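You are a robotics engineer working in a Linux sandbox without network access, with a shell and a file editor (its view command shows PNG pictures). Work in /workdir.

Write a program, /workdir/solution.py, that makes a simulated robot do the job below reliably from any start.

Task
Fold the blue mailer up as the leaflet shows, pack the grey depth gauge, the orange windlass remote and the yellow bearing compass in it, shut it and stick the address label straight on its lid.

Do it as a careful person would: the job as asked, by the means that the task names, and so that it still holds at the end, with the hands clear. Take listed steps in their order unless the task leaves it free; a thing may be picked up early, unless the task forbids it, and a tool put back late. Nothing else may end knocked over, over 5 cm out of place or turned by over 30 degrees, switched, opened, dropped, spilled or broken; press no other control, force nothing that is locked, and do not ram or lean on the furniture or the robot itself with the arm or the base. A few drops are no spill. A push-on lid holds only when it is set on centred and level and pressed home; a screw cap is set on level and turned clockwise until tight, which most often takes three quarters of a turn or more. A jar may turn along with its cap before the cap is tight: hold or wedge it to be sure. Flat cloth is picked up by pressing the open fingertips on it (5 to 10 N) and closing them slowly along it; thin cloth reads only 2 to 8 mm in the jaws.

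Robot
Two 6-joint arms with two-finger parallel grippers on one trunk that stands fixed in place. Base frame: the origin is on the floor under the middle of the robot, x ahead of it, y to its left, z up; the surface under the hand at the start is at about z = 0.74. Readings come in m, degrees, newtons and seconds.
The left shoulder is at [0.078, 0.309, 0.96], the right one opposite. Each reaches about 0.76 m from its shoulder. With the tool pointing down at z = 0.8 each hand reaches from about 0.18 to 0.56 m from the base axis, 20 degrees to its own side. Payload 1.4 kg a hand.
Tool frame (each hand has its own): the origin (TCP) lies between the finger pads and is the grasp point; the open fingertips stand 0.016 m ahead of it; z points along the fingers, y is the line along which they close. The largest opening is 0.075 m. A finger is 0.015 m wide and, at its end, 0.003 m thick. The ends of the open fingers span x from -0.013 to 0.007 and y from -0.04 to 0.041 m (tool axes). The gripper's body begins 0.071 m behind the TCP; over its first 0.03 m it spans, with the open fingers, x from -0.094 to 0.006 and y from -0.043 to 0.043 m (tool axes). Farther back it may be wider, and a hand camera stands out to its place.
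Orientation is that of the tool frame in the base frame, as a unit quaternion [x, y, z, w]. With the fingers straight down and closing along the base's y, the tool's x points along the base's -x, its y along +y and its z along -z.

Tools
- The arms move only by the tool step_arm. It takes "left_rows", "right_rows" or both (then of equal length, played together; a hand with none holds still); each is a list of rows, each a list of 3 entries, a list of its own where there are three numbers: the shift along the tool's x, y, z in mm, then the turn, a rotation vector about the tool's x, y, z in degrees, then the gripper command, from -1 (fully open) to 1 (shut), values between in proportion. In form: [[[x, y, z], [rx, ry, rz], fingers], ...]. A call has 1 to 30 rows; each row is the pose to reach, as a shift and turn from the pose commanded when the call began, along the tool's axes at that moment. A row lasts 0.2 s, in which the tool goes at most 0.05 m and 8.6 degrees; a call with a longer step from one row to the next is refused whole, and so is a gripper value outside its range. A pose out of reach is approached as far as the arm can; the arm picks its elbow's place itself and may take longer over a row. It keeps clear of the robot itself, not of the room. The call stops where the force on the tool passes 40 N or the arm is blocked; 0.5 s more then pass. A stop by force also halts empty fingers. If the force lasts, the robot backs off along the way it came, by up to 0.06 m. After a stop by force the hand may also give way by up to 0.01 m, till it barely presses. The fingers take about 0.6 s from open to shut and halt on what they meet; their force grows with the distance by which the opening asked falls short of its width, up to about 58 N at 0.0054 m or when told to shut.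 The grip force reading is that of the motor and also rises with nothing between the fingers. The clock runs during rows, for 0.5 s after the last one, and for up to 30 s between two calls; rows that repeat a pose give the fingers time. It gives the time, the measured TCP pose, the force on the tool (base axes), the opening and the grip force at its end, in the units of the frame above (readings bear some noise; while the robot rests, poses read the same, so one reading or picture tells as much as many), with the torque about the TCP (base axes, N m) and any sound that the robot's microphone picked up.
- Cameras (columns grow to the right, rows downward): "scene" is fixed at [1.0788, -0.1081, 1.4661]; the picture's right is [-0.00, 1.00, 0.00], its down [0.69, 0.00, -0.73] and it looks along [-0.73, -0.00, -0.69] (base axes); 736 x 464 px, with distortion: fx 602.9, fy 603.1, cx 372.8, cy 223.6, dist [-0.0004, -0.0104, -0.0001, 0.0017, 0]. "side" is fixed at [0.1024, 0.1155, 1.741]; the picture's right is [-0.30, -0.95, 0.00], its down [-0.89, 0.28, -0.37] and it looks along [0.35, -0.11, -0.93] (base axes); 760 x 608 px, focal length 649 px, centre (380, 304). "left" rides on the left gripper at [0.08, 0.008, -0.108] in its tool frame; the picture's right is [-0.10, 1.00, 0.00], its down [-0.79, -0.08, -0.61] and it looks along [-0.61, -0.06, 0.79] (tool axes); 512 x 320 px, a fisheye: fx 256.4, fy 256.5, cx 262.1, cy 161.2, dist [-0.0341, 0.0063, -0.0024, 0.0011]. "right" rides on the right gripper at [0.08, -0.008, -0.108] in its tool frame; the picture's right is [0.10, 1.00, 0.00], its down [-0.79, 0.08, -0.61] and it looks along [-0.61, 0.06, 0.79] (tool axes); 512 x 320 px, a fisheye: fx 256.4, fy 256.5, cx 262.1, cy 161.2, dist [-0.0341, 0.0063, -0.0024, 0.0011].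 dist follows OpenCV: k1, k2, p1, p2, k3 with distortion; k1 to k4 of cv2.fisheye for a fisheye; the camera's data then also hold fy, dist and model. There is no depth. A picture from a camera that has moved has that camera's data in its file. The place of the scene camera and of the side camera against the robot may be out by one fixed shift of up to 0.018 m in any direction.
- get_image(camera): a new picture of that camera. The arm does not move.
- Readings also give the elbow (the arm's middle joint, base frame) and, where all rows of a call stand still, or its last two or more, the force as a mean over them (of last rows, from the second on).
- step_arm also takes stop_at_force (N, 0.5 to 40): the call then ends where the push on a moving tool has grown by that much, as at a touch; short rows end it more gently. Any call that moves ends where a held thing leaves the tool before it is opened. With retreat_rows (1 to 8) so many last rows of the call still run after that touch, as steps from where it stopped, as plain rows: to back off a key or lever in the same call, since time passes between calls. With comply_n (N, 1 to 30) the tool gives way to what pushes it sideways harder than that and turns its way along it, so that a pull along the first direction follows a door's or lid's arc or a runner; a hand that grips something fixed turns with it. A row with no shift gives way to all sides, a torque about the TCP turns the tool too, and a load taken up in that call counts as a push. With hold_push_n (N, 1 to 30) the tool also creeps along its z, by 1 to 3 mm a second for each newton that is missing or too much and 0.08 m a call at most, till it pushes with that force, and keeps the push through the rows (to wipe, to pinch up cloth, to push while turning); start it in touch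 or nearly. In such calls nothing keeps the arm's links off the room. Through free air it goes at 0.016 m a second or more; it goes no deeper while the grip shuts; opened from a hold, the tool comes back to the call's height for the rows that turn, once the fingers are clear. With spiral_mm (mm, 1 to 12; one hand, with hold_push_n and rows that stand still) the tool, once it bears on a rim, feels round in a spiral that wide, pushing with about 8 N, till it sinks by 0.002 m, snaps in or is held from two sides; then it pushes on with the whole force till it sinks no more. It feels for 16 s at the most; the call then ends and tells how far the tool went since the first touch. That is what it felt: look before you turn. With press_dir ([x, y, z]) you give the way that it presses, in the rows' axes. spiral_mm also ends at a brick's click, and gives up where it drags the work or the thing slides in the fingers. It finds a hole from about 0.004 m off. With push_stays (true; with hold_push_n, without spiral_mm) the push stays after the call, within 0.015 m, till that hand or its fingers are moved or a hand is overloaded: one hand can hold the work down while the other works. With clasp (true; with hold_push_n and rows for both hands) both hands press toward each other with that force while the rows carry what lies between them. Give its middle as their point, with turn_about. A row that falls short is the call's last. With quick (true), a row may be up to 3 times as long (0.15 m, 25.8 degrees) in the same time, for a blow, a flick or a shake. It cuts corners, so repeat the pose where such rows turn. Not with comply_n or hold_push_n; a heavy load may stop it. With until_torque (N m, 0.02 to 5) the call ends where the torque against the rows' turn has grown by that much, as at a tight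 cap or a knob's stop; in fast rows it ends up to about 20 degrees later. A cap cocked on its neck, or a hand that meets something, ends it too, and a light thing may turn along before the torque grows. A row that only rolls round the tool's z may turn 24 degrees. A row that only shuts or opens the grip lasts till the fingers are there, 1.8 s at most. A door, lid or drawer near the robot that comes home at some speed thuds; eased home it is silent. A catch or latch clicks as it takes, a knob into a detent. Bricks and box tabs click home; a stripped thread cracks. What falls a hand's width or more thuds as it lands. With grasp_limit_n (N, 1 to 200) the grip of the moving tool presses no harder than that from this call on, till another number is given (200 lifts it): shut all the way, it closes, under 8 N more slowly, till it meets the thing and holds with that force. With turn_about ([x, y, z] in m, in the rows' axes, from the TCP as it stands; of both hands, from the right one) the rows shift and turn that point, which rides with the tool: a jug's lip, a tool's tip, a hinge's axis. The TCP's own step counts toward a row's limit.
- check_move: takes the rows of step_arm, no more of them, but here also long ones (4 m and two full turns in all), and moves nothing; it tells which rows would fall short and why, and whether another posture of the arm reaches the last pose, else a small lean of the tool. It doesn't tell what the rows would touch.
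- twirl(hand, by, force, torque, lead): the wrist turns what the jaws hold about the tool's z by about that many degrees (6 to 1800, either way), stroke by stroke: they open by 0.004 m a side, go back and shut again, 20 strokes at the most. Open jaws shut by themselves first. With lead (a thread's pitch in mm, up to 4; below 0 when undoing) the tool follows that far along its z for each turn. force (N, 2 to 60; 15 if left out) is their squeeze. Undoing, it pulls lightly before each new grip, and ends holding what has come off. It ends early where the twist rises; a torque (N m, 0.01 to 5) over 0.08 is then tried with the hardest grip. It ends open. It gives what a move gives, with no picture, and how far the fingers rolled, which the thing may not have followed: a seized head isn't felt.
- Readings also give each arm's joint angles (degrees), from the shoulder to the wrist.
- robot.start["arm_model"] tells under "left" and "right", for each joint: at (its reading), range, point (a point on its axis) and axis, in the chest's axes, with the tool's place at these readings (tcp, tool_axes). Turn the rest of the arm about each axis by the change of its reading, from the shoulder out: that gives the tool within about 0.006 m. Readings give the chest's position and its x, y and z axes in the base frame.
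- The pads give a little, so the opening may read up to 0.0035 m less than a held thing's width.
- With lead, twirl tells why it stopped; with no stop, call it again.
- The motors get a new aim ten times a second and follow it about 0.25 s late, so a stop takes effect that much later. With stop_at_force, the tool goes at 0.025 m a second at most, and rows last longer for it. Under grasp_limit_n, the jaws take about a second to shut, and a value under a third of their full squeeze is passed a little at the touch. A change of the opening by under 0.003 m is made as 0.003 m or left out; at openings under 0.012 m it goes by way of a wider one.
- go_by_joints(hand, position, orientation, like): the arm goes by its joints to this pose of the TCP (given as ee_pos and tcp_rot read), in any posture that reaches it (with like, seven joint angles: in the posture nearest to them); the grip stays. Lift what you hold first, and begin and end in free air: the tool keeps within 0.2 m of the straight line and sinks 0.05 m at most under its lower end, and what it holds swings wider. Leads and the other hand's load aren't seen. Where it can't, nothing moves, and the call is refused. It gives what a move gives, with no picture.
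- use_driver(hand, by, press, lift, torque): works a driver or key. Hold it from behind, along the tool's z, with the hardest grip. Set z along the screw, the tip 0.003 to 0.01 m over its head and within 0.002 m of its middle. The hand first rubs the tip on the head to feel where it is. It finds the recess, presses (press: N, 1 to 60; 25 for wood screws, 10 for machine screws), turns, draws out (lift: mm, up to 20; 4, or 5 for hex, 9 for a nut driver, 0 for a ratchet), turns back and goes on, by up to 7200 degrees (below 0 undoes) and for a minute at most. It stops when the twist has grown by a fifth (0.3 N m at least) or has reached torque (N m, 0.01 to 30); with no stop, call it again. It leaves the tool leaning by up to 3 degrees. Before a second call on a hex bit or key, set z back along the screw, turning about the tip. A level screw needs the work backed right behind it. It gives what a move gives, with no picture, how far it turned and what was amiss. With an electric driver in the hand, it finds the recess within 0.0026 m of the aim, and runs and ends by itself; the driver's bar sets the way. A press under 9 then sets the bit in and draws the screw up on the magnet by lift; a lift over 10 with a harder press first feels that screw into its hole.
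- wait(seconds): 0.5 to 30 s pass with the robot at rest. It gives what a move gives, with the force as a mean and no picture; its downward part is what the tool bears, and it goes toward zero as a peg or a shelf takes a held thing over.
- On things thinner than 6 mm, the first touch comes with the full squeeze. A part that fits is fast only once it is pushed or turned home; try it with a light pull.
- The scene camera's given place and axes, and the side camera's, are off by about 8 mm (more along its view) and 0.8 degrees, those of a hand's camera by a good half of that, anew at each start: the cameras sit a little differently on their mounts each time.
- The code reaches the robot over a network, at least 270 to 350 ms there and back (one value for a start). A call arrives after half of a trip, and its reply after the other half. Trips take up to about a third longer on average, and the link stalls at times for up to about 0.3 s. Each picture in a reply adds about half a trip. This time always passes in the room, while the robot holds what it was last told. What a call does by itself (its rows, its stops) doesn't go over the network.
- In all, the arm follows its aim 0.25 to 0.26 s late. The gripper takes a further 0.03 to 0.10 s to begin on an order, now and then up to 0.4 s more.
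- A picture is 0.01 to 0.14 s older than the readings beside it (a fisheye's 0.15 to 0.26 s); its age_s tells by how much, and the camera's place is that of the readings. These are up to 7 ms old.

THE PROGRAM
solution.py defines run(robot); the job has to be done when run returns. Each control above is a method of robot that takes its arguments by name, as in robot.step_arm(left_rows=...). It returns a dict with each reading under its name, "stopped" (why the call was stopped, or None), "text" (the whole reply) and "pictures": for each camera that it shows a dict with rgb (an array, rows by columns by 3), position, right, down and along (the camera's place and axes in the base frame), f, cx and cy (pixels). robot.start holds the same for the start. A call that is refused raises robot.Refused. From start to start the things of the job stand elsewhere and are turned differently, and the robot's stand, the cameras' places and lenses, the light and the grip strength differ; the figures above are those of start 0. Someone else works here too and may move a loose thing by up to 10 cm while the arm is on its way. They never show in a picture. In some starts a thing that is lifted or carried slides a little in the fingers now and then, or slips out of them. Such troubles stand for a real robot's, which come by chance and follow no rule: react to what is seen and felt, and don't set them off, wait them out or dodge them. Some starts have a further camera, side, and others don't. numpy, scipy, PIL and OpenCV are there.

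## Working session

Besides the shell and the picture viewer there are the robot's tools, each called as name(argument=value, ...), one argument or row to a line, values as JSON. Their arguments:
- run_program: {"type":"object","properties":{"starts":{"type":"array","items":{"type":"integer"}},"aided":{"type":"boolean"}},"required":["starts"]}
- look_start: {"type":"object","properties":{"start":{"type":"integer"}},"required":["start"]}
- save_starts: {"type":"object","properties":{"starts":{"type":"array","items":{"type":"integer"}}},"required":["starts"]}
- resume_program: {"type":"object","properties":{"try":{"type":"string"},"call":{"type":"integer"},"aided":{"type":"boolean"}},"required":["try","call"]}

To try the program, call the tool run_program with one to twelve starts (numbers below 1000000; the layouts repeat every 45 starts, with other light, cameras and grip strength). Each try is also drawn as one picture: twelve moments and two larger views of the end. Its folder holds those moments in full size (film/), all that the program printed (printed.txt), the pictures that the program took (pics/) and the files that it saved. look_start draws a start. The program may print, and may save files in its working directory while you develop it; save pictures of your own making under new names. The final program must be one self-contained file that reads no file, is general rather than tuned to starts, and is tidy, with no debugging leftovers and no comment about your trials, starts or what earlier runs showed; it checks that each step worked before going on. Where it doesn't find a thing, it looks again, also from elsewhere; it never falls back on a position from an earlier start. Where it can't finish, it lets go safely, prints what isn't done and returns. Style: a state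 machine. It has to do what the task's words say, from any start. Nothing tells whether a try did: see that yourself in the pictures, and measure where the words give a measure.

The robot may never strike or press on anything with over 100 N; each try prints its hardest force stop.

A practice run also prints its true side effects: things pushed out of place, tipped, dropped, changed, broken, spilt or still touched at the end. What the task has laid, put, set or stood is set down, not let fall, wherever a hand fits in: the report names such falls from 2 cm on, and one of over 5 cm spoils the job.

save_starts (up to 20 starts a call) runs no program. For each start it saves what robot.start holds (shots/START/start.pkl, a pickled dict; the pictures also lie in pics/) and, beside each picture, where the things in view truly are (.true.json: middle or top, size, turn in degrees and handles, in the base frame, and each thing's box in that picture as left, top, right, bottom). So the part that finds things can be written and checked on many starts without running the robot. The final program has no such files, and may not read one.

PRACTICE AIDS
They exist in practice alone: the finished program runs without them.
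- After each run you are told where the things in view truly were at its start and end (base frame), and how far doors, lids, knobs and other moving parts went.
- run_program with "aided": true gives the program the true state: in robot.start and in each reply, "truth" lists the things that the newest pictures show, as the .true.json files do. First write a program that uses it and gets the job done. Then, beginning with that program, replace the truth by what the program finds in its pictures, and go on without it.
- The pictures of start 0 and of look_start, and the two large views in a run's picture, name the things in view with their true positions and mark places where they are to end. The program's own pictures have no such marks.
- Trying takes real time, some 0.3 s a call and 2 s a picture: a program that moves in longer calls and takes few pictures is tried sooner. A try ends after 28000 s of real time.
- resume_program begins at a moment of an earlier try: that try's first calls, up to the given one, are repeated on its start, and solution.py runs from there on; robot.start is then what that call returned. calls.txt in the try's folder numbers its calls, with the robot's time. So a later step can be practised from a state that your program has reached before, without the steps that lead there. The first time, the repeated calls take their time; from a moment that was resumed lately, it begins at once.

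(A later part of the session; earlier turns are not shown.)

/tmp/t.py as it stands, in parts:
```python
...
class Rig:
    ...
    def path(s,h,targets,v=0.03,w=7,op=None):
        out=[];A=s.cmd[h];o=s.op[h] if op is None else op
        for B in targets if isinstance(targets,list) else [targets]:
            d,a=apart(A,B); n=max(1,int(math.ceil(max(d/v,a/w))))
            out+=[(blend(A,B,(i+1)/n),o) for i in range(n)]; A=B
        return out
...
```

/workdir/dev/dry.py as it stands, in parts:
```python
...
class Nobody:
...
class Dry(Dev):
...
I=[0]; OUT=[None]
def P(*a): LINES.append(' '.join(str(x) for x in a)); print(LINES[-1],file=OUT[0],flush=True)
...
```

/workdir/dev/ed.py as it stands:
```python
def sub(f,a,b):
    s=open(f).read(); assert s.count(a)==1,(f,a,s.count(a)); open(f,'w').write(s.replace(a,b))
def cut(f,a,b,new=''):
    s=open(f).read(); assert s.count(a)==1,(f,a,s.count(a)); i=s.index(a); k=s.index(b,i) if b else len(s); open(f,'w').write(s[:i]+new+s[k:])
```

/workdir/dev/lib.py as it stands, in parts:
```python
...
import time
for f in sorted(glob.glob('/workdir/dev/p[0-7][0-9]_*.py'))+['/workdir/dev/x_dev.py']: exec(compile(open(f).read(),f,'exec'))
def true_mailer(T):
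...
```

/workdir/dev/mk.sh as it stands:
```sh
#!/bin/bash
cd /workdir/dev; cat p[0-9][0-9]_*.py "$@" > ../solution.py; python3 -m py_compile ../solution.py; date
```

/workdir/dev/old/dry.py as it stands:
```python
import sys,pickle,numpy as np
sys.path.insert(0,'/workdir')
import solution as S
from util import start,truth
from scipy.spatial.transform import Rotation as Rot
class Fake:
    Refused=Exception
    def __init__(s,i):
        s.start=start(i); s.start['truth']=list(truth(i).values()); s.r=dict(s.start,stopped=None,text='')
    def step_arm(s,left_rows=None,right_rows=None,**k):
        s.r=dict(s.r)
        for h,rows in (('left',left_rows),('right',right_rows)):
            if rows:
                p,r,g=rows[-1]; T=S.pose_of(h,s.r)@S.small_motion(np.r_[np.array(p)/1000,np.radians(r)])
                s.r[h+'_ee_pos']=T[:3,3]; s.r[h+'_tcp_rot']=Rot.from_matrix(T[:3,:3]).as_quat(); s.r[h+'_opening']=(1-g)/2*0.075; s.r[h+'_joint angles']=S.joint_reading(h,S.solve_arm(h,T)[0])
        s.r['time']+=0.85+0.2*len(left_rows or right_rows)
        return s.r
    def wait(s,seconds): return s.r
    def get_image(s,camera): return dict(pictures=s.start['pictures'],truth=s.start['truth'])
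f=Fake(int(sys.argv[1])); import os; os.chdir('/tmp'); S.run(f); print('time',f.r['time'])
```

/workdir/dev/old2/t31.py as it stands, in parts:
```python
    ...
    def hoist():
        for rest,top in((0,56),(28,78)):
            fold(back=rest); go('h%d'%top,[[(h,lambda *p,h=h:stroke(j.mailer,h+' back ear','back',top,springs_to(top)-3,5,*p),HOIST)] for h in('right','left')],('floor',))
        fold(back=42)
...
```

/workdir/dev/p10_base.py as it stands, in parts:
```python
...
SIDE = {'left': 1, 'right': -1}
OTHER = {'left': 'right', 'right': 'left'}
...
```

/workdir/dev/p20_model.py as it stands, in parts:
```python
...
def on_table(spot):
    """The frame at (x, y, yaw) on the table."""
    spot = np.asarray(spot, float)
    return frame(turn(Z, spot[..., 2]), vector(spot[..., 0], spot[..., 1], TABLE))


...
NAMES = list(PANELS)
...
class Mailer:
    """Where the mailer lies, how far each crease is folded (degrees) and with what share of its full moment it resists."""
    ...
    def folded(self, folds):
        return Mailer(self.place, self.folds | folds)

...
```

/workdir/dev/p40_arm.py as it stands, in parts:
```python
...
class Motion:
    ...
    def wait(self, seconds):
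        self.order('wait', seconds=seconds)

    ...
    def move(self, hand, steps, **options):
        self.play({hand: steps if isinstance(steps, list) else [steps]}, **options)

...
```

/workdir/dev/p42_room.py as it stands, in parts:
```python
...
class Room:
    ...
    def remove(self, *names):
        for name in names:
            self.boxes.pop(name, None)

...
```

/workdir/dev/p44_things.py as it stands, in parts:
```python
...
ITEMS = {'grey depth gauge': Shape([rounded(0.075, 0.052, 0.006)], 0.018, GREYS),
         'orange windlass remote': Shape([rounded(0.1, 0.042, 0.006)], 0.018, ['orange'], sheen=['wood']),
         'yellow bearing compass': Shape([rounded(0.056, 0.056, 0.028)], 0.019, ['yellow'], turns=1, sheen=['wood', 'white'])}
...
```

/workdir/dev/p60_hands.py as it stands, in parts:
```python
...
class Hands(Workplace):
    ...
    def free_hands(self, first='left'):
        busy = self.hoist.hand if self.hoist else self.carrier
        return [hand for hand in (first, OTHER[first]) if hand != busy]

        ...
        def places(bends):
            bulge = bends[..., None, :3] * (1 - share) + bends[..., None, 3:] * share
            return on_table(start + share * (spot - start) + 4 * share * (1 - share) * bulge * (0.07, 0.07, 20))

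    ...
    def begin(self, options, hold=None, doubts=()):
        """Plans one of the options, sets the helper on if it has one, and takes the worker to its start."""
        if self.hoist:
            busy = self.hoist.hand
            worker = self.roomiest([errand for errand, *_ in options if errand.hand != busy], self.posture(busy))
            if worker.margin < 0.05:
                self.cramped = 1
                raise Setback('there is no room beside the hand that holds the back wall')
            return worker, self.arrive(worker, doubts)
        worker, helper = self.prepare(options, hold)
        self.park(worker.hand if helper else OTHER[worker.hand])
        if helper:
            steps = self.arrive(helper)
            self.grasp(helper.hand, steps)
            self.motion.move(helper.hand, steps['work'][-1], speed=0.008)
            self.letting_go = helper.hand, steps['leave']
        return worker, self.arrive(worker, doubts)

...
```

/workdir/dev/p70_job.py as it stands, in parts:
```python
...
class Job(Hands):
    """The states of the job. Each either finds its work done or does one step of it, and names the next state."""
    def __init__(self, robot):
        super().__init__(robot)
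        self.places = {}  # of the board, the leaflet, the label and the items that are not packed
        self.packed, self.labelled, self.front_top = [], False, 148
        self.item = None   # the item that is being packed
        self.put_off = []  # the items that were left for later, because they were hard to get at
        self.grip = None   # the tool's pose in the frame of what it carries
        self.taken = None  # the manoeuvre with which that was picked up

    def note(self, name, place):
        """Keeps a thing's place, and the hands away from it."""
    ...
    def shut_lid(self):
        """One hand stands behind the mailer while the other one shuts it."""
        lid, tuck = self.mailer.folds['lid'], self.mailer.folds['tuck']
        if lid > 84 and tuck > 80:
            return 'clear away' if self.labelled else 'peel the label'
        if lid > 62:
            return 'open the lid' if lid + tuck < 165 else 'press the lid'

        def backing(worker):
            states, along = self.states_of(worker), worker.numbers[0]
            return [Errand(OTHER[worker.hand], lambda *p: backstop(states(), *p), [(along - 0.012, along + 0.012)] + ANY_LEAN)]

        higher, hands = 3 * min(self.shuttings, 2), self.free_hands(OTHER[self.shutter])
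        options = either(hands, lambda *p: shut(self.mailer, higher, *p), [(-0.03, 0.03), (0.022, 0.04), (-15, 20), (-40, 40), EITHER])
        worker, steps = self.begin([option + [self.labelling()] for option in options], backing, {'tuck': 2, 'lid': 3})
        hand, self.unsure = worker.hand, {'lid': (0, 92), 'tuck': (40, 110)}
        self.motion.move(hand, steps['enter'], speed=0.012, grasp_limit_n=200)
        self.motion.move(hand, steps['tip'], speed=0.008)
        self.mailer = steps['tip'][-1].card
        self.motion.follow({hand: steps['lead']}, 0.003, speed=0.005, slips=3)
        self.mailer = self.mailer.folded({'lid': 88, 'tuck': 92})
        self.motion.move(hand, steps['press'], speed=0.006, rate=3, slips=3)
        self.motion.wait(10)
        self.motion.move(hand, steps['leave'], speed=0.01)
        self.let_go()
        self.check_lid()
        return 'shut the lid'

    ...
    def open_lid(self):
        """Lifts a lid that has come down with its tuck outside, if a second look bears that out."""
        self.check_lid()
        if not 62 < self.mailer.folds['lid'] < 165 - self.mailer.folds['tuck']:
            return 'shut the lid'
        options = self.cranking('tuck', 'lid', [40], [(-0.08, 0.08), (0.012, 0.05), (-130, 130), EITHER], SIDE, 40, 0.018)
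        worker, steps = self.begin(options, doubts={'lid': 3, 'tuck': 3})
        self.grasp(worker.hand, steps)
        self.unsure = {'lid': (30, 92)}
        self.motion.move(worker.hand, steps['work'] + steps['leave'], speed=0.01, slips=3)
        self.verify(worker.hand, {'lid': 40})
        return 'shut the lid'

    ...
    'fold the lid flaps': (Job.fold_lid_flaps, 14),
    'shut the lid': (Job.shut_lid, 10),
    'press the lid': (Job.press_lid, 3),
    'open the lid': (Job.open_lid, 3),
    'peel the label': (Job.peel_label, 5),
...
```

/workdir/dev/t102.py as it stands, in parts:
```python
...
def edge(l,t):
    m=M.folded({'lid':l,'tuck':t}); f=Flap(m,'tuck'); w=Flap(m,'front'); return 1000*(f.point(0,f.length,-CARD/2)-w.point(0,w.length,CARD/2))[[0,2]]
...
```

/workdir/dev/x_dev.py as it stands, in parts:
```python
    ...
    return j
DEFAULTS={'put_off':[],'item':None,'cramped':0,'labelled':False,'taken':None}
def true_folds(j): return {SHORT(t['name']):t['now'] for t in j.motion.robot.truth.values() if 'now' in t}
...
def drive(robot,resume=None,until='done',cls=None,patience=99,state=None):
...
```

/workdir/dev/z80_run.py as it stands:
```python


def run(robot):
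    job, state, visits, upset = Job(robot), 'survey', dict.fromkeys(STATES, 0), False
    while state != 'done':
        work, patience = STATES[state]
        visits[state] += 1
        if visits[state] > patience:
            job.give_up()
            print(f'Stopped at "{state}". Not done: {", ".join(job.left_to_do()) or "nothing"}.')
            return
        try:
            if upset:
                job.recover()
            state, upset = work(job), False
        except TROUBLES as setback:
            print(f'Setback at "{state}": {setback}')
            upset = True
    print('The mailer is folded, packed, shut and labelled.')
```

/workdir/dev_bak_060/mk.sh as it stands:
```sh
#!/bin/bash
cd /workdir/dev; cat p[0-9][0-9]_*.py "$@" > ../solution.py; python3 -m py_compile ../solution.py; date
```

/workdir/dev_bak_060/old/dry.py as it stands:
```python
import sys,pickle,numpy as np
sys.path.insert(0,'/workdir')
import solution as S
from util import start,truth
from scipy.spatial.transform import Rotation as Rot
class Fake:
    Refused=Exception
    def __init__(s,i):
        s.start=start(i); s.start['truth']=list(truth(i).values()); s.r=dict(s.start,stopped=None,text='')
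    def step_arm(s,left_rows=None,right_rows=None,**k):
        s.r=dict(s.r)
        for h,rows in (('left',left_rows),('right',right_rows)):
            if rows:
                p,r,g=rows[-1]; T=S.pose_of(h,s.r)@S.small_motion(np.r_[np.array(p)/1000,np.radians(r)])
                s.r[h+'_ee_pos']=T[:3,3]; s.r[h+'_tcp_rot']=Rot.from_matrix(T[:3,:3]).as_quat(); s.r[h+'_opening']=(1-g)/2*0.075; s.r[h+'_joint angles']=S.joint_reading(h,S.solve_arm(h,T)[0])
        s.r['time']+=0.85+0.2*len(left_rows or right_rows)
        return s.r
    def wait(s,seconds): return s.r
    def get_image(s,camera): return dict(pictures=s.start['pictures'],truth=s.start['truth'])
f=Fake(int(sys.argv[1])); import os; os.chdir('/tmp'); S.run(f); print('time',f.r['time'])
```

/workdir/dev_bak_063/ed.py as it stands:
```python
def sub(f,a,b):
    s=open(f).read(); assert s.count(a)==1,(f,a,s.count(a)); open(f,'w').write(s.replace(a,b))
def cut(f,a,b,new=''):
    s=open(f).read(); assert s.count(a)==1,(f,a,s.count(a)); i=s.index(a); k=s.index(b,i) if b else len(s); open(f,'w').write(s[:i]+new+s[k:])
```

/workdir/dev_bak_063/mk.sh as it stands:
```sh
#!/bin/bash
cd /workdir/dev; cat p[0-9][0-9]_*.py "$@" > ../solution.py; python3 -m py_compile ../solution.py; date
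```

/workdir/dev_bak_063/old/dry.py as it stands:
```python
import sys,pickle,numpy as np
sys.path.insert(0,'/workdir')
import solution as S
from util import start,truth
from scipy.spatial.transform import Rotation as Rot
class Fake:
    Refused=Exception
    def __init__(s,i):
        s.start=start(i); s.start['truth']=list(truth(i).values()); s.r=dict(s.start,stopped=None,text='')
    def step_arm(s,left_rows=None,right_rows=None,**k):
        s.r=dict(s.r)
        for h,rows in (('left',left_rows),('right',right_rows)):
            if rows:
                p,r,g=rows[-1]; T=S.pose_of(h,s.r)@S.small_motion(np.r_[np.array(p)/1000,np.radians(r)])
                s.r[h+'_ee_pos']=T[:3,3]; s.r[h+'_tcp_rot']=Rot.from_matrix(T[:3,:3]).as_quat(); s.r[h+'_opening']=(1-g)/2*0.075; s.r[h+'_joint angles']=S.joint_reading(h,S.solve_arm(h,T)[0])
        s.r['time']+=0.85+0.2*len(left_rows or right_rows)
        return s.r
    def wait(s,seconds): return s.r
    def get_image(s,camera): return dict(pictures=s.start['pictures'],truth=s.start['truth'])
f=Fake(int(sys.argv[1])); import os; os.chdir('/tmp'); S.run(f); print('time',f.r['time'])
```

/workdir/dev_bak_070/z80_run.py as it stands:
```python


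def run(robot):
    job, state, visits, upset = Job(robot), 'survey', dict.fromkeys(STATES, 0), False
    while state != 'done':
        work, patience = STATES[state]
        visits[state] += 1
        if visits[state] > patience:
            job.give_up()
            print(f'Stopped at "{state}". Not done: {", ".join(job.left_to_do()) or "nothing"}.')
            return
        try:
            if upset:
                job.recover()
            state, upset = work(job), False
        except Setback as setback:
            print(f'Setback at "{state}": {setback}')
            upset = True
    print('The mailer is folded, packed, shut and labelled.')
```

```bash
cd /workdir/dev; python3 - <<'EOF'
from ed import *
sub('p60_hands.py','''        if self.hoist:
            with contextlib.suppress(Setback):
                self.motion.move(self.hoist.hand, self.hoist.hold, speed=0.008, slips=3)
''','''        if self.hoist and not self.cramped:
            self.motion.move(self.hoist.hand, self.hoist.hold, speed=0.008, slips=3)
''')
sub('p70_job.py',"higher, hands = 3 * min(self.shuttings, 2), self.free_hands(OTHER[self.shutter])","higher, hands = 3 * min(self.shuttings, 2), self.free_hands(list(SIDE)[self.shuttings % 2])")
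sub('p70_job.py','''        hand, self.unsure = worker.hand, {'lid': (0, 92), 'tuck': (40, 110)}
''','''        hand, self.unsure = worker.hand, {'lid': (0, 92), 'tuck': (40, 110)}
        self.shuttings += 1
''')
sub('p70_job.py','''        self.taken = None  # the manoeuvre with which that was picked up
''','''        self.taken = None  # the manoeuvre with which that was picked up
        self.shuttings = 0  # how often the tuck was led in; each further try is made in another way
''')
sub('p70_job.py','''        """Lifts a lid that has come down with its tuck outside, if a second look bears that out."""
''','''        """Lifts a lid that has come down with its tuck outside, unless it rises far enough by itself."""
        self.motion.wait(20)
''')
sub('p70_job.py',"(Job.shut_lid, 10)","(Job.shut_lid, 18)")
sub('p70_job.py',"(Job.open_lid, 3)","(Job.open_lid, 7)")
sub('x_dev.py',"'taken':None}","'taken':None,'shuttings':0}")
EOF
sed -n '/class Job/,/def note/p' p70_job.py; cat lib.py | head -30
export OMP_NUM_THREADS=1 OPENBLAS_NUM_THREADS=1; nproc
python3 - <<'EOF'
import sys; sys.path.insert(0,'/workdir/dev')
from t102 import *
for l,t in ((48,60),(49,76),(49,88),(50,98),(50,107),(51,114),(52,119),(56,118),(60,116),(64,113),(67,111)):
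    print(l,t,edge(l,t).round(),edge(l+4,t).round(), edge(l+4,t-5).round())
EOF
```

```text
class Job(Hands):
    """The states of the job. Each either finds its work done or does one step of it, and names the next state."""

    def __init__(self, robot):
        super().__init__(robot)
        self.places = {}  # of the board, the leaflet, the label and the items that are not packed
        self.packed, self.labelled, self.front_top = [], False, 148
        self.item = None   # the item that is being packed
        self.put_off = []  # the items that were left for later, because they were hard to get at
        self.grip = None   # the tool's pose in the frame of what it carries
        self.taken = None  # the manoeuvre with which that was picked up
        self.shuttings = 0  # how often the tuck was led in; each further try is made in another way

    def note(self, name, place):
from util import *
import time
for f in sorted(glob.glob('/workdir/dev/p[0-7][0-9]_*.py'))+['/workdir/dev/x_dev.py']: exec(compile(open(f).read(),f,'exec'))
def true_mailer(T):
    m=[t for t in T if t['name']=='blue mailer'][0]
    return Mailer(frame(turn(Z,m['yaw']+90),(m['centre'][0],m['centre'][1],0.74)),{SHORT(t['name']):t['now'] for t in T if 'now' in t})
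def overlay(view,mailer,scale=1,im=None):
    im=cv2.resize(view.rgb,None,fx=scale,fy=scale,interpolation=cv2.INTER_CUBIC) if im is None else im
    i,p,o,b=visible_edges(view,mailer.frames())
    for a,bb in zip((view.project(p)+0.5)*scale-0.5,b): cv2.circle(im,tuple(int(v) for v in a.round()),0 if scale<2 else 1,(255,0,255) if bb else (255,255,0),-1)
    return im
def tile(ims,n,name='a'):
    h=max(i.shape[0] for i in ims); w=max(i.shape[1] for i in ims)
    ims=[np.pad(i,((0,h-i.shape[0]),(0,w-i.shape[1]),(0,0))) for i in ims]
    while len(ims)%n: ims.append(0*ims[0])
    save(name,np.vstack([np.hstack(ims[j:j+n]) for j in range(0,len(ims),n)]))
def draw(steps,axes=(0,2),scale=1100,W=300,H=330,centre=(0.02,0.13),every=1):
    ims=[]
    for s in steps[::every]:
        if s.card is None: continue
        im=np.full((H,W,3),255,np.uint8); B=inverse(s.card.place)
        px=lambda p:np.stack([(p[...,axes[0]]-centre[0])*scale+W/2,H/2-(p[...,axes[1]]-centre[1])*scale],-1).round().astype(np.int32)
        for n,m in zip(NAMES,s.card.frames()):
            o=PANELS[n][3]; cv2.polylines(im,[px(carry(B@m,vector(o[:,0],o[:,1],CARD/2)))],True,(0,0,255) if n in s.touch else(160,160,220),1)
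        for b in moved_balls(B@s.pose,SHUT_HAND+scaled(JAW,s.opening)[...,None]*(0,.5,0,0)): cv2.circle(im,tuple(int(v) for v in px(b)),max(1,int(b[3]*scale)),(60,60,60),1)
        a=carry(B,s.at); cv2.line(im,tuple(int(v) for v in px(a)),tuple(int(v) for v in px(a+turned(B,s.force)*0.01)),(255,0,0),2)
        cv2.putText(im,'%.0f'%(1000*s.opening),(3,14),0,0.5,(0,0,0),1); ims.append(im)
    return ims
def folder(run): return sorted(glob.glob('/workdir/runs/%s*'%run),key=len)[0]
class Replay:
1
48 60 [-24.  63.] [-28.  53.] [-30.  58.]
49 76 [-18.  46.] [-21.  36.] [-24.  40.]
49 88 [-10.  36.] [-12.  27.] [-16.  31.]
50 98 [-3. 28.] [-4. 19.] [-9. 21.]
50 107 [ 6. 23.] [ 4. 15.] [-1. 17.]
51 114 [12. 18.] [11. 11.] [ 6. 12.]
52 119 [17. 15.] [16.  8.] [11.  9.]
56 118 [15.  8.] [15.  1.] [9. 1.]
60 116 [13.  1.] [13. -7.] [ 8. -6.]
64 113 [10. -7.] [ 10. -15.] [  5. -14.]
67 111 [  8. -12.] [  9. -20.] [  4. -20.]
```

```bash
cd /workdir/dev; python3 - <<'EOF'
from ed import *
cut('p70_job.py','        self.places = {}  # of the board','\n    def note(','''        self.places = {}    # of the board, the leaflet, the label and the items that are not packed
        self.packed, self.labelled, self.front_top = [], False, 148
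        self.item = None    # the item that is being packed
        self.put_off = []   # the items that were left for later, because they were hard to get at
        self.grip = None    # the tool's pose in the frame of what it carries
        self.taken = None   # the manoeuvre with which that was picked up
        self.shuttings = 0  # how often the tuck was led in; each further try is made in another way
''')
EOF
export OMP_NUM_THREADS=1 OPENBLAS_NUM_THREADS=1; time timeout 570 python3 dry.py "[11,13]"; grep -A6 -h "hoist the back\|shut the lid" dry/11.txt dry/13.txt | cut -c1-200 | head -60
```

```text
11 done calls 474 slides 3 cpu 355 []
13 done calls 465 slides 2 cpu 324 []
# 201 hoist the back t0 cpu142 | 
  choose 0.9 r [0.109, 0.021, 36.301, 0.282]  help 1.7 [-0.01, 0.14, 96.27, 12.19, 0.04] 9s
# 215 lock the walls t0 cpu152 | 
# 223 lock the walls t0 cpu154 | 
# 243 lock the walls t0 cpu160 | 
  choose 1.1 r [0.021, 0.02, -16.34, -48.323, 7.876, -21.126, -18.555, -30.573]  help 1.2 [-0.04, 0.02, -15.35, -0.22] 4s
# 258 lock the walls t0 cpu164 | 
--
# 428 shut the lid t0 cpu331 | 
  choose 0.7 l [0.003, 0.035, 10.2, -17.363, -0.565]  help 0.9 [-0.0, 36.0, -50.0, -12.64] 21s
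# 453 shut the lid t0 cpu352 | 
# 453 peel the label t0 cpu352 | 
  choose 0.6 r [-0.015, -5.64, 24.219, 0.437, -0.324, 34.719] [0.6 0.9 2.  1.6 2.  1.6 3.1 1.8] 1s
# 461 lay the label t0 cpu353 | 
# 467 press the label t0 cpu354 | 
  choose 1.9 r [-0.37, 0.003]  0s
# 473 shut the lid t0 cpu355 | 
# 473 clear away t0 cpu355 | 
--
# 189 hoist the back t0 cpu134 | 
  choose 0.5 r [0.108, 0.025, 38.174, 0.956] [2.1 1.8 2.  1.9 2.  1.6 1.6 1.7] help 1.4 [-0.03, 0.15, 109.17, 13.52, 0.04] 9s
# 203 lock the walls t0 cpu143 | 
# 211 lock the walls t0 cpu146 | 
# 231 lock the walls t0 cpu152 | 
  choose 0.5 r [0.013, 0.02, -2.595, -8.92, 32.998, -10.143, -34.028, -28.764] [1.  0.9 2.  1.9 0.5 1.2 0.5 0.5] help 1.5 [-0.04, 0.02, -18.54, -0.34] 4s
# 247 lock the walls t0 cpu157 | 
--
# 419 shut the lid t0 cpu291 | 
  choose 0.8 l [0.007, 0.035, 16.148, -30.824, -0.126]  help 0.8 [-0.01, 8.14, -50.0, 10.54] 29s
# 444 shut the lid t0 cpu320 | 
# 444 peel the label t0 cpu320 | 
  choose 0.9 r [-0.018, -9.055, 10.109, 0.914, -0.661, 33.14]  2s
# 452 lay the label t0 cpu322 | 
# 458 press the label t0 cpu324 | 
  choose 1.9 r [-0.438, -0.003]  0s
# 464 shut the lid t0 cpu324 | 
# 464 clear away t0 cpu324 | 
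real	7m16.342s
user	11m19.139s
sys	0m1.143s
```

```bash
cd /workdir/dev; cat > t103.py <<'EOF'
import sys; mode=sys.argv[1]; sys.argv=sys.argv[:1]
from dry import *
class T(Dry):
    bad=0
    def survey(j):
        Dry.survey(j); B=j.places['board']
        if mode=='hoist':
            j.mailer=Mailer(on_table((.36,min(B[1,3]-.34,-.06),0)),{'back':46,'front':88,'left inner':15,'right inner':15}|{s+e:85 for s in SIDE for e in(' front ear',' back ear')}); return 'lock the walls'
        j.mailer=Mailer(on_table((.37,min(B[1,3]-.25,0),0)),{n:90. for n in NAMES[1:] if n not in('lid','tuck')}|{'front':88,'back':88.5,'left top':80,'right top':80,'left inner':100,'right inner':100,'tuck':45,'lid':10}); j.locked=list(SIDE); j.packed=list(ITEMS)
        for n in ITEMS: j.room.remove(n)
        return 'shut the lid'
    def look(j,views,*a,**k):
        if j.hoist and j.bad<4 and 'back' in k.get('doubts',{}): j.bad+=1; j.mailer=j.mailer.folded({'back':81}); P('  back 81',j.hoist.extra)
        return Dry.look(j,views)
    def check_lid(j):
        j.unsure={}; j.bad+=1
        if j.bad<5: j.mailer=j.mailer.folded({'lid':66 if j.bad%2 else 56,'tuck':42})
I[0]=13; OUT[0]=sys.stdout
j,state,sets=drive(Nobody(13),cls=T,until='fetch an item' if mode=='hoist' else 'peel the label',patience=9)
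print(state,sets)
EOF
export OMP_NUM_THREADS=1 OPENBLAS_NUM_THREADS=1; (timeout 550 python3 t103.py hoist > /tmp/h.txt 2>&1 &) ; timeout 550 python3 t103.py shut 2>&1 | cut -c1-220; sleep 5; cut -c1-220 /tmp/h.txt
```

```text
# 0 survey t0 cpu1 | 
edge 0.27
# 0 shut the lid t0 cpu1 | 
  choose 0.9 l [0.009, 0.035, 10.613, -34.79, -0.513]  help 0.9 [-0.0, 55.89, -50.0, -28.39] 25s
# 25 shut the lid t0 cpu26 | 
# 25 open the lid t0 cpu26 | 
# 26 shut the lid t0 cpu26 | 
  choose 0.7 r [-0.0, 0.034, 0.117, -5.039, 0.529]  help 0.7 [0.0, -38.34, 50.0, -20.9] 7s
  SETBACK 29 no free way for the left hand shut_lid/begin/arrive/travel
# 32 shut the lid t0 cpu37 | 
  choose 0.7 r [-0.001, 0.034, -0.226, -4.69, 0.123]  help 0.7 [0.0, -37.44, 50.0, -20.43] 17s
# 56 shut the lid t0 cpu54 | 
# 56 open the lid t0 cpu54 | 
# 57 shut the lid t0 cpu54 | 
  choose 0.9 l [0.006, 0.036, -0.797, -30.265, -0.935]  help 0.9 [-0.0, 59.21, -50.0, -32.75] 14s
  SETBACK 59 no free way for the right hand shut_lid/begin/arrive/travel
# 62 shut the lid t0 cpu73 | 
  choose 0.9 l [0.005, 0.035, -0.58, -30.618, -0.664]  help 0.9 [-0.01, 48.19, -48.2, -24.49] 18s
# 86 shut the lid t0 cpu91 | 
peel the label ['29 shut the lid: no free way for the left hand', '59 shut the lid: no free way for the right hand']
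# 0 survey t0 cpu1 | 
edge 0.27
# 0 lock the walls t0 cpu1 | 
# 0 hoist the back t0 cpu1 | 
  choose 0.9 r [0.104, 0.037, 47.134, 0.953]  help 1.7 [-0.02, 0.15, -91.9, -34.08, 0.04] 8s
  back 81 0
# 15 hoist the back t0 cpu9 | 
  back 81 7.5
# 16 hoist the back t0 cpu9 | 
  back 81 15.0
  SETBACK 17 the back wall does not come upright hoist_back
# 24 hoist the back t0 cpu10 | 
  choose 0.9 r [0.105, 0.035, 46.094, 0.773]  help 1.6 [-0.02, 0.15, -93.17, -37.07, 0.05] 8s
  back 81 0
# 36 hoist the back t0 cpu18 | 
# 37 lock the walls t0 cpu18 | 
# 45 lock the walls t0 cpu20 | 
# 65 lock the walls t0 cpu27 | 
  choose 0.9 r [0.011, 0.016, 7.19, -52.079, -33.757, 10.195, -16.968, -39.476]  help 0.9 [-0.04, 0.02, -9.61, -0.84] 5s
# 80 lock the walls t0 cpu32 | 
  choose 0.4 r [0.008, -27.371, 22.379] [2.4 0.4 2.  1.9 2.  0.4] help 1.0 [-0.03, 0.03, -12.21, -0.09] 10s
  station 0.9 (0.370 -0.112 0) r 11s
  choose 1.5 l [-0.039, 0.022, -13.319, -0.484]  4s
  slide True (0.370 -0.112 0) -> (0.370 -0.112 0)
  choose 0.9 r [0.005, -28.71, 24.1]  help 1.2 [-0.04, 0.02, -10.69, -0.46] 11s
# 118 lock the walls t0 cpu68 | 
fetch an item ['17 hoist the back: the back wall does not come upright']
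```

```bash
cd /workdir/dev; ./mk.sh z80_run.py; cp ../solution.py ../keep/final_b.py; wc ../solution.py; python3 -m pyflakes ../solution.py 2>&1 | head
```

```text
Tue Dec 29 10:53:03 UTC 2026
  3144  19560 164802 ../solution.py
python3.13: No module named pyflakes
```

run_program(
  starts=[112,113,114,115,116,117,118,119,120,121,122,123],
  aided=false,
)

```text
start 112: the program ran to its end; ended at 2283 s after 1017 calls; force stops 0; side effects: none; picture: runs/078_start112/film.png
truly, at the start (base frame, m): blue mailer middle [0.302, -0.044, 0.741], turned -113.0 degrees; grey depth gauge middle [0.514, 0.256, 0.758], turned -103.0 degrees; blue mailer inside top [0.306, -0.045, 0.743], turned -113.0 degrees; orange windlass remote middle [0.426, 0.271, 0.758], turned -96.0 degrees; yellow bearing compass middle [0.342, 0.285, 0.758], turned -100.0 degrees; address label middle [0.438, -0.366, 0.815], turned -108.0 degrees; blue mailer right outer wall middle [0.249, -0.17, 0.741], turned to 0.0 degrees (shut 90.0, open 0.0); blue mailer back wall middle [0.39, -0.081, 0.741], turned to -0.0 degrees (shut 90.0, open 0.0); blue mailer right back ear middle [0.34, -0.198, 0.741], turned to 0.0 degrees (shut 90.0, open 0.0); blue mailer right wall top middle [0.235, -0.204, 0.741], turned to 0.0 degrees (shut 90.0, open 0.0); blue mailer front wall middle [0.215, -0.007, 0.741], turned to 0.0 degrees (shut 90.0, open 0.0); blue mailer right front ear middle [0.167, -0.125, 0.741], turned to -0.0 degrees (shut 90.0, open 0.0); blue mailer right inner wall middle [0.221, -0.238, 0.741], turned to 0.0 degrees (shut 90.0, open 0.0); blue mailer right lid wing middle [0.432, -0.225, 0.741], turned to 0.0 degrees (shut 90.0, open 0.0); blue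 mailer lid middle [0.476, -0.117, 0.741], turned to -0.0 degrees (shut 90.0, open 0.0); blue mailer left inner wall middle [0.384, 0.15, 0.741], turned to 0.0 degrees (shut 90.0, open 0.0)
truly, at the end (base frame, m): address label middle [0.354, -0.021, 0.808], turned -89.0 degrees; label feeder middle [0.474, -0.378, 0.777], turned -108.0 degrees; instrument board middle [0.431, 0.27, 0.744], turned -100.0 degrees; blue mailer left wall top middle [0.359, 0.103, 0.809], turned to 83.4 degrees (shut 90.0, open 0.0); blue mailer right wall top middle [0.363, -0.097, 0.809], turned to 80.8 degrees (shut 90.0, open 0.0); blue mailer left outer wall middle [0.358, 0.107, 0.775], turned to 89.6 degrees (shut 90.0, open 0.0); blue mailer left inner wall middle [0.359, 0.099, 0.776], turned to 96.0 degrees (shut 90.0, open 0.0); blue mailer left lid wing middle [0.359, 0.095, 0.781], turned to 90.2 degrees (shut 90.0, open 0.0); teal crew t-shirt middle [0.522, 0.506, 0.774], its own corners (two of the hem, then the upper outer ends) [[0.488, 0.395, 0.751], [0.579, 0.501, 0.746], [0.565, 0.514, 0.758], [0.448, 0.467, 0.745]], the middle of its top edge [0.551, 0.569, 0.749], 19% lying open; blue mailer right outer wall middle [0.363, -0.1, 0.775], turned to 89.7 degrees (shut 90.0, open 0.0); blue mailer right inner wall middle [0.363, -0.093, 0.777], turned to 98.5 degrees (shut 90.0, open 0.0); blue mailer right lid wing middle [0.363, -0.088, 0.781], turned to 91.3 degrees (shut 90.0, open 0.0); white washing basket middle [0.53, 0.498, 0.77], turned 0.0 degrees; blue mailer lid middle [0.361, 0.003, 0.806], turned to 91.1 degrees (shut 90.0, open 0.0); blue mailer front wall middle [0.299, 0.002, 0.775], turned to 89.2 degrees (shut 90.0, open 0.0); blue mailer back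 wall middle [0.422, 0.004, 0.775], turned to 91.1 degrees (shut 90.0, open 0.0)
truly, parts that move: blue mailer right outer wall turns from 90 (shut) to 0 (open) degrees: 0 at the start, -0.1 to 90.4 on the way, 89.7 at the end; blue mailer back wall turns from 90 (shut) to 0 (open) degrees: -0 at the start, -0.4 to 91.1 on the way, 91.1 at the end; blue mailer right back ear turns from 90 (shut) to 0 (open) degrees: 0 at the start, 0 to 147.4 on the way, 89.6 at the end; blue mailer right wall top turns from 90 (shut) to 0 (open) degrees: 0 at the start, -0.5 to 99.5 on the way, 80.8 at the end; blue mailer front wall turns from 90 (shut) to 0 (open) degrees: 0 at the start, 0 to 146.6 on the way, 89.2 at the end; blue mailer right front ear turns from 90 (shut) to 0 (open) degrees: -0 at the start, -27.9 to 147.6 on the way, 89.6 at the end; blue mailer right inner wall turns from 90 (shut) to 0 (open) degrees: 0 at the start, 0 to 98.9 on the way, 98.5 at the end; blue mailer right lid wing turns from 90 (shut) to 0 (open) degrees: 0 at the start, -2.6 to 153.3 on the way, 91.3 at the end
The mailer is folded, packed, shut and labelled.

start 113: the program ran to its end; ended at 2665 s after 1090 calls; force stops 0; side effects: none; picture: runs/078_start113/film.png
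truly, at the start (base frame, m): blue mailer middle [0.307, -0.178, 0.741], turned -88.0 degrees; grey depth gauge middle [0.536, 0.171, 0.758], turned -95.0 degrees; blue mailer inside top [0.311, -0.178, 0.743], turned -88.0 degrees; orange windlass remote middle [0.446, 0.174, 0.758], turned -88.0 degrees; yellow bearing compass middle [0.361, 0.176, 0.758], turned -92.0 degrees; address label middle [0.387, -0.489, 0.815], turned -76.0 degrees; blue mailer right outer wall middle [0.312, -0.315, 0.741], turned to 0.0 degrees (shut 90.0, open 0.0); blue mailer right back ear middle [0.405, -0.302, 0.741], turned to 0.0 degrees (shut 90.0, open 0.0); blue mailer back wall middle [0.402, -0.175, 0.741], turned to -0.0 degrees (shut 90.0, open 0.0); blue mailer right wall top middle [0.313, -0.352, 0.741], turned to 0.0 degrees (shut 90.0, open 0.0); blue mailer right front ear middle [0.218, -0.309, 0.741], turned to -0.0 degrees (shut 90.0, open 0.0); blue mailer right inner wall middle [0.315, -0.388, 0.741], turned to 0.0 degrees (shut 90.0, open 0.0); blue mailer front wall middle [0.212, -0.182, 0.741], turned to 0.0 degrees (shut 90.0, open 0.0); blue mailer right lid wing middle [0.5, -0.288, 0.741], turned to 0.0 degrees (shut 90.0, open 0.0); blue mailer lid middle [0.495, -0.171, 0.741], turned to -0.0 degrees (shut 90.0, open 0.0); teal crew t-shirt middle [0.522, 0.406, 0.774], its own corners (two of the hem, then the upper outer ends) [[0.488, 0.295, 0.751], [0.579, 0.401, 0.746], [0.565, 0.414, 0.758], [0.448, 0.367, 0.745]], the middle of its top edge [0.551, 0.469, 0.749], 19% lying open
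truly, at the end (base frame, m): blue mailer middle [0.343, -0.051, 0.741], turned -86.0 degrees; grey depth gauge middle [0.357, 0.005, 0.752], turned 1.0 degrees; blue mailer inside top [0.347, -0.05, 0.743], turned -86.0 degrees; orange windlass remote middle [0.345, -0.048, 0.752], turned 4.0 degrees; yellow bearing compass middle [0.349, -0.105, 0.752], turned -145.0 degrees; address label middle [0.338, -0.072, 0.808], turned -86.0 degrees; label feeder middle [0.424, -0.48, 0.777], turned -76.0 degrees; blue mailer right wall top middle [0.351, -0.15, 0.809], turned to 81.3 degrees (shut 90.0, open 0.0); blue mailer right front ear middle [0.317, -0.153, 0.774], turned to 89.6 degrees (shut 90.0, open 0.0); blue mailer right outer wall middle [0.351, -0.154, 0.775], turned to 89.7 degrees (shut 90.0, open 0.0); blue mailer right inner wall middle [0.35, -0.147, 0.777], turned to 98.0 degrees (shut 90.0, open 0.0); blue mailer right lid wing middle [0.351, -0.142, 0.781], turned to 90.4 degrees (shut 90.0, open 0.0); teal crew t-shirt middle [0.522, 0.406, 0.774], its own corners (two of the hem, then the upper outer ends) [[0.488, 0.295, 0.751], [0.579, 0.401, 0.746], [0.565, 0.414, 0.758], [0.448, 0.367, 0.745]], the middle of its top edge [0.551, 0.469, 0.749], 19% lying open; blue mailer right back ear middle [0.384, -0.148, 0.773], turned to 89.6 degrees (shut 90.0, open 0.0); white washing basket middle [0.53, 0.398, 0.77], turned 0.0 degrees; instrument board middle [0.451, 0.174, 0.744], turned -92.0 degrees
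truly, parts that move: blue mailer right outer wall turns from 90 (shut) to 0 (open) degrees: 0 at the start, -0.1 to 90.4 on the way, 89.7 at the end; blue mailer right back ear turns from 90 (shut) to 0 (open) degrees: 0 at the start, 0 to 145.8 on the way, 89.6 at the end; blue mailer back wall turns from 90 (shut) to 0 (open) degrees: -0 at the start, -0.1 to 91.1 on the way, 91.1 at the end; blue mailer right wall top turns from 90 (shut) to 0 (open) degrees: 0 at the start, -0.5 to 99.4 on the way, 81.3 at the end; blue mailer right front ear turns from 90 (shut) to 0 (open) degrees: -0 at the start, -50.8 to 145.9 on the way, 89.6 at the end; blue mailer right inner wall turns from 90 (shut) to 0 (open) degrees: 0 at the start, -0.1 to 111 on the way, 98 at the end; blue mailer front wall turns from 90 (shut) to 0 (open) degrees: 0 at the start, 0 to 152.7 on the way, 89.2 at the end; blue mailer right lid wing turns from 90 (shut) to 0 (open) degrees: 0 at the start, 0 to 152.4 on the way, 90.4 at the end
Setback at "lock the walls": the mailer has caught on something
The mailer is folded, packed, shut and labelled.

start 114: the program ran to its end; ended at 2355 s after 1006 calls; force stops 0; side effects: none; picture: runs/078_start114/film.png
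truly, at the start (base frame, m): blue mailer middle [0.301, -0.191, 0.741], turned -59.0 degrees; grey depth gauge middle [0.513, 0.13, 0.758], turned -94.0 degrees; blue mailer inside top [0.304, -0.189, 0.743], turned -59.0 degrees; orange windlass remote middle [0.423, 0.131, 0.758], turned -87.0 degrees; yellow bearing compass middle [0.338, 0.132, 0.758], turned -91.0 degrees; address label middle [0.394, -0.533, 0.815], turned -85.0 degrees; blue mailer left lid wing middle [0.404, 0.006, 0.741], turned to 0.0 degrees (shut 90.0, open 0.0); instrument board middle [0.428, 0.131, 0.744], turned -91.0 degrees; blue mailer left back ear middle [0.317, -0.033, 0.741], turned to 0.0 degrees (shut 90.0, open 0.0); blue mailer back wall middle [0.383, -0.142, 0.741], turned to -0.0 degrees (shut 90.0, open 0.0); blue mailer right outer wall middle [0.371, -0.309, 0.741], turned to 0.0 degrees (shut 90.0, open 0.0); blue mailer left inner wall middle [0.194, -0.01, 0.741], turned to 0.0 degrees (shut 90.0, open 0.0); blue mailer left wall top middle [0.212, -0.041, 0.741], turned to 0.0 degrees (shut 90.0, open 0.0); blue mailer front wall middle [0.219, -0.239, 0.741], turned to 0.0 degrees (shut 90.0, open 0.0); blue mailer right back ear middle [0.446, -0.253, 0.741], turned to 0.0 degrees (shut 90.0, open 0.0); blue mailer left outer wall middle [0.231, -0.073, 0.741], turned to 0.0 degrees (shut 90.0, open 0.0)
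truly, at the end (base frame, m): blue mailer middle [0.382, -0.07, 0.741], turned -81.0 degrees; grey depth gauge middle [0.391, -0.013, 0.752], turned 6.0 degrees; blue mailer inside top [0.386, -0.07, 0.743], turned -81.0 degrees; orange windlass remote middle [0.389, -0.064, 0.752], turned -175.0 degrees; yellow bearing compass middle [0.395, -0.124, 0.752], turned -144.0 degrees; address label middle [0.383, -0.091, 0.808], turned -81.0 degrees; blue mailer right wall top middle [0.398, -0.169, 0.809], turned to 81.3 degrees (shut 90.0, open 0.0); blue mailer right front ear middle [0.364, -0.175, 0.774], turned to 89.6 degrees (shut 90.0, open 0.0); label feeder middle [0.432, -0.53, 0.777], turned -85.0 degrees; blue mailer right outer wall middle [0.398, -0.173, 0.775], turned to 89.7 degrees (shut 90.0, open 0.0); teal crew t-shirt middle [0.522, 0.356, 0.774], its own corners (two of the hem, then the upper outer ends) [[0.488, 0.245, 0.751], [0.579, 0.351, 0.746], [0.565, 0.364, 0.758], [0.448, 0.317, 0.745]], the middle of its top edge [0.551, 0.419, 0.749], 19% lying open; blue mailer right inner wall middle [0.397, -0.166, 0.777], turned to 98.1 degrees (shut 90.0, open 0.0); blue mailer right lid wing middle [0.397, -0.161, 0.781], turned to 90.6 degrees (shut 90.0, open 0.0); blue mailer right back ear middle [0.431, -0.164, 0.773], turned to 89.6 degrees (shut 90.0, open 0.0); white washing basket middle [0.53, 0.348, 0.77], turned 0.0 degrees; instrument board middle [0.429, 0.132, 0.744], turned -91.0 degrees
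truly, parts that move: blue mailer left lid wing turns from 90 (shut) to 0 (open) degrees: 0 at the start, 0 to 152.2 on the way, 90.6 at the end; blue mailer left back ear turns from 90 (shut) to 0 (open) degrees: 0 at the start, 0 to 145.7 on the way, 89.6 at the end; blue mailer back wall turns from 90 (shut) to 0 (open) degrees: -0 at the start, -0.4 to 91.1 on the way, 91 at the end; blue mailer right outer wall turns from 90 (shut) to 0 (open) degrees: 0 at the start, 0 to 90.4 on the way, 89.7 at the end; blue mailer left inner wall turns from 90 (shut) to 0 (open) degrees: 0 at the start, 0 to 111 on the way, 96.7 at the end; blue mailer left wall top turns from 90 (shut) to 0 (open) degrees: 0 at the start, -0.4 to 98.7 on the way, 82.6 at the end; blue mailer front wall turns from 90 (shut) to 0 (open) degrees: 0 at the start, 0 to 145.9 on the way, 89.3 at the end; blue mailer right back ear turns from 90 (shut) to 0 (open) degrees: 0 at the start, 0 to 149.4 on the way, 89.6 at the end
The mailer is folded, packed, shut and labelled.

start 115: the program ran to its end; ended at 2395 s after 988 calls; force stops 0; side effects: none; picture: runs/078_start115/film.png
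truly, at the start (base frame, m): blue mailer middle [0.294, -0.232, 0.741], turned -96.0 degrees; grey depth gauge middle [0.524, 0.101, 0.758], turned -99.0 degrees; blue mailer inside top [0.298, -0.233, 0.743], turned -96.0 degrees; orange windlass remote middle [0.435, 0.11, 0.758], turned -92.0 degrees; yellow bearing compass middle [0.35, 0.119, 0.758], turned -96.0 degrees; address label middle [0.424, -0.476, 0.815], turned -91.0 degrees; blue mailer back wall middle [0.388, -0.243, 0.741], turned to -0.0 degrees (shut 90.0, open 0.0); blue mailer right back ear middle [0.372, -0.37, 0.741], turned to 0.0 degrees (shut 90.0, open 0.0); blue mailer right outer wall middle [0.278, -0.369, 0.741], turned to 0.0 degrees (shut 90.0, open 0.0); teal crew t-shirt middle [0.522, 0.356, 0.774], its own corners (two of the hem, then the upper outer ends) [[0.488, 0.245, 0.751], [0.579, 0.351, 0.746], [0.565, 0.364, 0.758], [0.448, 0.317, 0.745]], the middle of its top edge [0.551, 0.419, 0.749], 19% lying open; blue mailer front wall middle [0.2, -0.222, 0.741], turned to 0.0 degrees (shut 90.0, open 0.0); blue mailer lid middle [0.481, -0.254, 0.741], turned to -0.0 degrees (shut 90.0, open 0.0); blue mailer right wall top middle [0.274, -0.405, 0.741], turned to 0.0 degrees (shut 90.0, open 0.0); white washing basket middle [0.53, 0.348, 0.77], turned 0.0 degrees; blue mailer left back ear middle [0.401, -0.116, 0.741], turned to 0.0 degrees (shut 90.0, open 0.0); blue mailer left outer wall middle [0.309, -0.096, 0.741], turned to 0.0 degrees (shut 90.0, open 0.0)
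truly, at the end (base frame, m): blue mailer middle [0.351, -0.097, 0.741], turned -88.0 degrees; grey depth gauge middle [0.364, -0.042, 0.752], turned -5.0 degrees; blue mailer inside top [0.355, -0.097, 0.743], turned -88.0 degrees; orange windlass remote middle [0.357, -0.093, 0.752], turned 1.0 degrees; yellow bearing compass middle [0.362, -0.153, 0.752], turned -74.0 degrees; address label middle [0.347, -0.116, 0.808], turned -88.0 degrees; blue mailer right wall top middle [0.354, -0.197, 0.809], turned to 80.2 degrees (shut 90.0, open 0.0); blue mailer right front ear middle [0.32, -0.198, 0.774], turned to 89.6 degrees (shut 90.0, open 0.0); blue mailer right outer wall middle [0.355, -0.2, 0.775], turned to 89.7 degrees (shut 90.0, open 0.0); blue mailer right inner wall middle [0.354, -0.193, 0.777], turned to 99.1 degrees (shut 90.0, open 0.0); blue mailer right lid wing middle [0.355, -0.188, 0.781], turned to 92.4 degrees (shut 90.0, open 0.0); blue mailer right back ear middle [0.388, -0.196, 0.773], turned to 89.6 degrees (shut 90.0, open 0.0); label feeder middle [0.462, -0.477, 0.777], turned -91.0 degrees; teal crew t-shirt middle [0.522, 0.356, 0.774], its own corners (two of the hem, then the upper outer ends) [[0.488, 0.245, 0.751], [0.579, 0.351, 0.746], [0.565, 0.364, 0.758], [0.448, 0.317, 0.745]], the middle of its top edge [0.551, 0.419, 0.749], 19% lying open; white washing basket middle [0.53, 0.348, 0.77], turned 0.0 degrees; blue mailer lid middle [0.352, -0.097, 0.806], turned to 91.1 degrees (shut 90.0, open 0.0)
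truly, parts that move: blue mailer back wall turns from 90 (shut) to 0 (open) degrees: -0 at the start, -0.2 to 91.1 on the way, 91.1 at the end; blue mailer right back ear turns from 90 (shut) to 0 (open) degrees: 0 at the start, 0 to 146.2 on the way, 89.6 at the end; blue mailer right outer wall turns from 90 (shut) to 0 (open) degrees: 0 at the start, -0.1 to 90.4 on the way, 89.7 at the end; blue mailer front wall turns from 90 (shut) to 0 (open) degrees: 0 at the start, 0 to 143.8 on the way, 89.3 at the end; blue mailer lid turns from 90 (shut) to 0 (open) degrees: -0 at the start, -4.9 to 91.2 on the way, 91.1 at the end; blue mailer right wall top turns from 90 (shut) to 0 (open) degrees: 0 at the start, -0.5 to 99.5 on the way, 80.2 at the end; blue mailer left back ear turns from 90 (shut) to 0 (open) degrees: 0 at the start, 0 to 151.1 on the way, 89.6 at the end; blue mailer left outer wall turns from 90 (shut) to 0 (open) degrees: 0 at the start, -0.1 to 90.4 on the way, 89.6 at the end
Setback at "hoist the back": there is no room for the hands
The mailer is folded, packed, shut and labelled.

start 116: the program ran to its end; ended at 2262 s after 957 calls; force stops 0; side effects: none; picture: runs/078_start116/film.png
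truly, at the start (base frame, m): blue mailer middle [0.398, -0.037, 0.741], turned -99.0 degrees; grey depth gauge middle [0.621, 0.272, 0.758], turned -98.0 degrees; blue mailer inside top [0.402, -0.038, 0.743], turned -99.0 degrees; orange windlass remote middle [0.531, 0.28, 0.758], turned -91.0 degrees; yellow bearing compass middle [0.447, 0.287, 0.758], turned -95.0 degrees; address label middle [0.518, -0.309, 0.815], turned -107.0 degrees; blue mailer right front ear middle [0.285, -0.148, 0.741], turned to -0.0 degrees (shut 90.0, open 0.0); blue mailer right outer wall middle [0.376, -0.172, 0.741], turned to 0.0 degrees (shut 90.0, open 0.0); blue mailer right wall top middle [0.37, -0.209, 0.741], turned to 0.0 degrees (shut 90.0, open 0.0); blue mailer front wall middle [0.304, -0.022, 0.741], turned to 0.0 degrees (shut 90.0, open 0.0); blue mailer right inner wall middle [0.364, -0.244, 0.741], turned to 0.0 degrees (shut 90.0, open 0.0); blue mailer right back ear middle [0.47, -0.178, 0.741], turned to 0.0 degrees (shut 90.0, open 0.0); blue mailer back wall middle [0.492, -0.052, 0.741], turned to -0.0 degrees (shut 90.0, open 0.0); blue mailer left front ear middle [0.326, 0.104, 0.741], turned to -0.0 degrees (shut 90.0, open 0.0); blue mailer left outer wall middle [0.42, 0.098, 0.741], turned to 0.0 degrees (shut 90.0, open 0.0); blue mailer right lid wing middle [0.566, -0.183, 0.741], turned to 0.0 degrees (shut 90.0, open 0.0)
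truly, at the end (base frame, m): blue mailer middle [0.356, 0.021, 0.741], turned -88.0 degrees; grey depth gauge middle [0.366, 0.078, 0.752], turned 178.0 degrees; blue mailer inside top [0.36, 0.021, 0.743], turned -88.0 degrees; orange windlass remote middle [0.359, 0.026, 0.752], turned -176.0 degrees; yellow bearing compass middle [0.366, -0.037, 0.752], turned -121.0 degrees; address label middle [0.354, 0.0, 0.808], turned -87.0 degrees; blue mailer left wall top middle [0.352, 0.121, 0.809], turned to 82.3 degrees (shut 90.0, open 0.0); blue mailer left outer wall middle [0.352, 0.124, 0.775], turned to 89.6 degrees (shut 90.0, open 0.0); blue mailer left front ear middle [0.318, 0.119, 0.774], turned to 89.6 degrees (shut 90.0, open 0.0); blue mailer left inner wall middle [0.352, 0.117, 0.776], turned to 97.0 degrees (shut 90.0, open 0.0); label feeder middle [0.554, -0.319, 0.777], turned -107.0 degrees; blue mailer left lid wing middle [0.353, 0.112, 0.781], turned to 90.6 degrees (shut 90.0, open 0.0); blue mailer left back ear middle [0.385, 0.122, 0.773], turned to 89.6 degrees (shut 90.0, open 0.0); blue mailer right wall top middle [0.36, -0.079, 0.809], turned to 80.3 degrees (shut 90.0, open 0.0); instrument board middle [0.536, 0.28, 0.744], turned -95.0 degrees; blue mailer right front ear middle [0.326, -0.081, 0.774], turned to 89.6 degrees (shut 90.0, open 0.0)
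truly, parts that move: blue mailer right front ear turns from 90 (shut) to 0 (open) degrees: -0 at the start, -31.3 to 147.5 on the way, 89.6 at the end; blue mailer right outer wall turns from 90 (shut) to 0 (open) degrees: 0 at the start, -0.1 to 90.4 on the way, 89.7 at the end; blue mailer right wall top turns from 90 (shut) to 0 (open) degrees: 0 at the start, -0.5 to 99.4 on the way, 80.3 at the end; blue mailer front wall turns from 90 (shut) to 0 (open) degrees: 0 at the start, 0 to 147.8 on the way, 89.2 at the end; blue mailer right inner wall turns from 90 (shut) to 0 (open) degrees: 0 at the start, 0 to 108.8 on the way, 99 at the end; blue mailer right back ear turns from 90 (shut) to 0 (open) degrees: 0 at the start, 0 to 149.4 on the way, 89.6 at the end; blue mailer back wall turns from 90 (shut) to 0 (open) degrees: -0 at the start, -0.4 to 91.1 on the way, 91.1 at the end; blue mailer left front ear turns from 90 (shut) to 0 (open) degrees: -0 at the start, -31.3 to 144.5 on the way, 89.6 at the end
Setback at "lift the back": the fingers hold nothing
The mailer is folded, packed, shut and labelled.

start 117: the program ran to its end; ended at 2409 s after 1040 calls; force stops 0; side effects: none; picture: runs/078_start117/film.png
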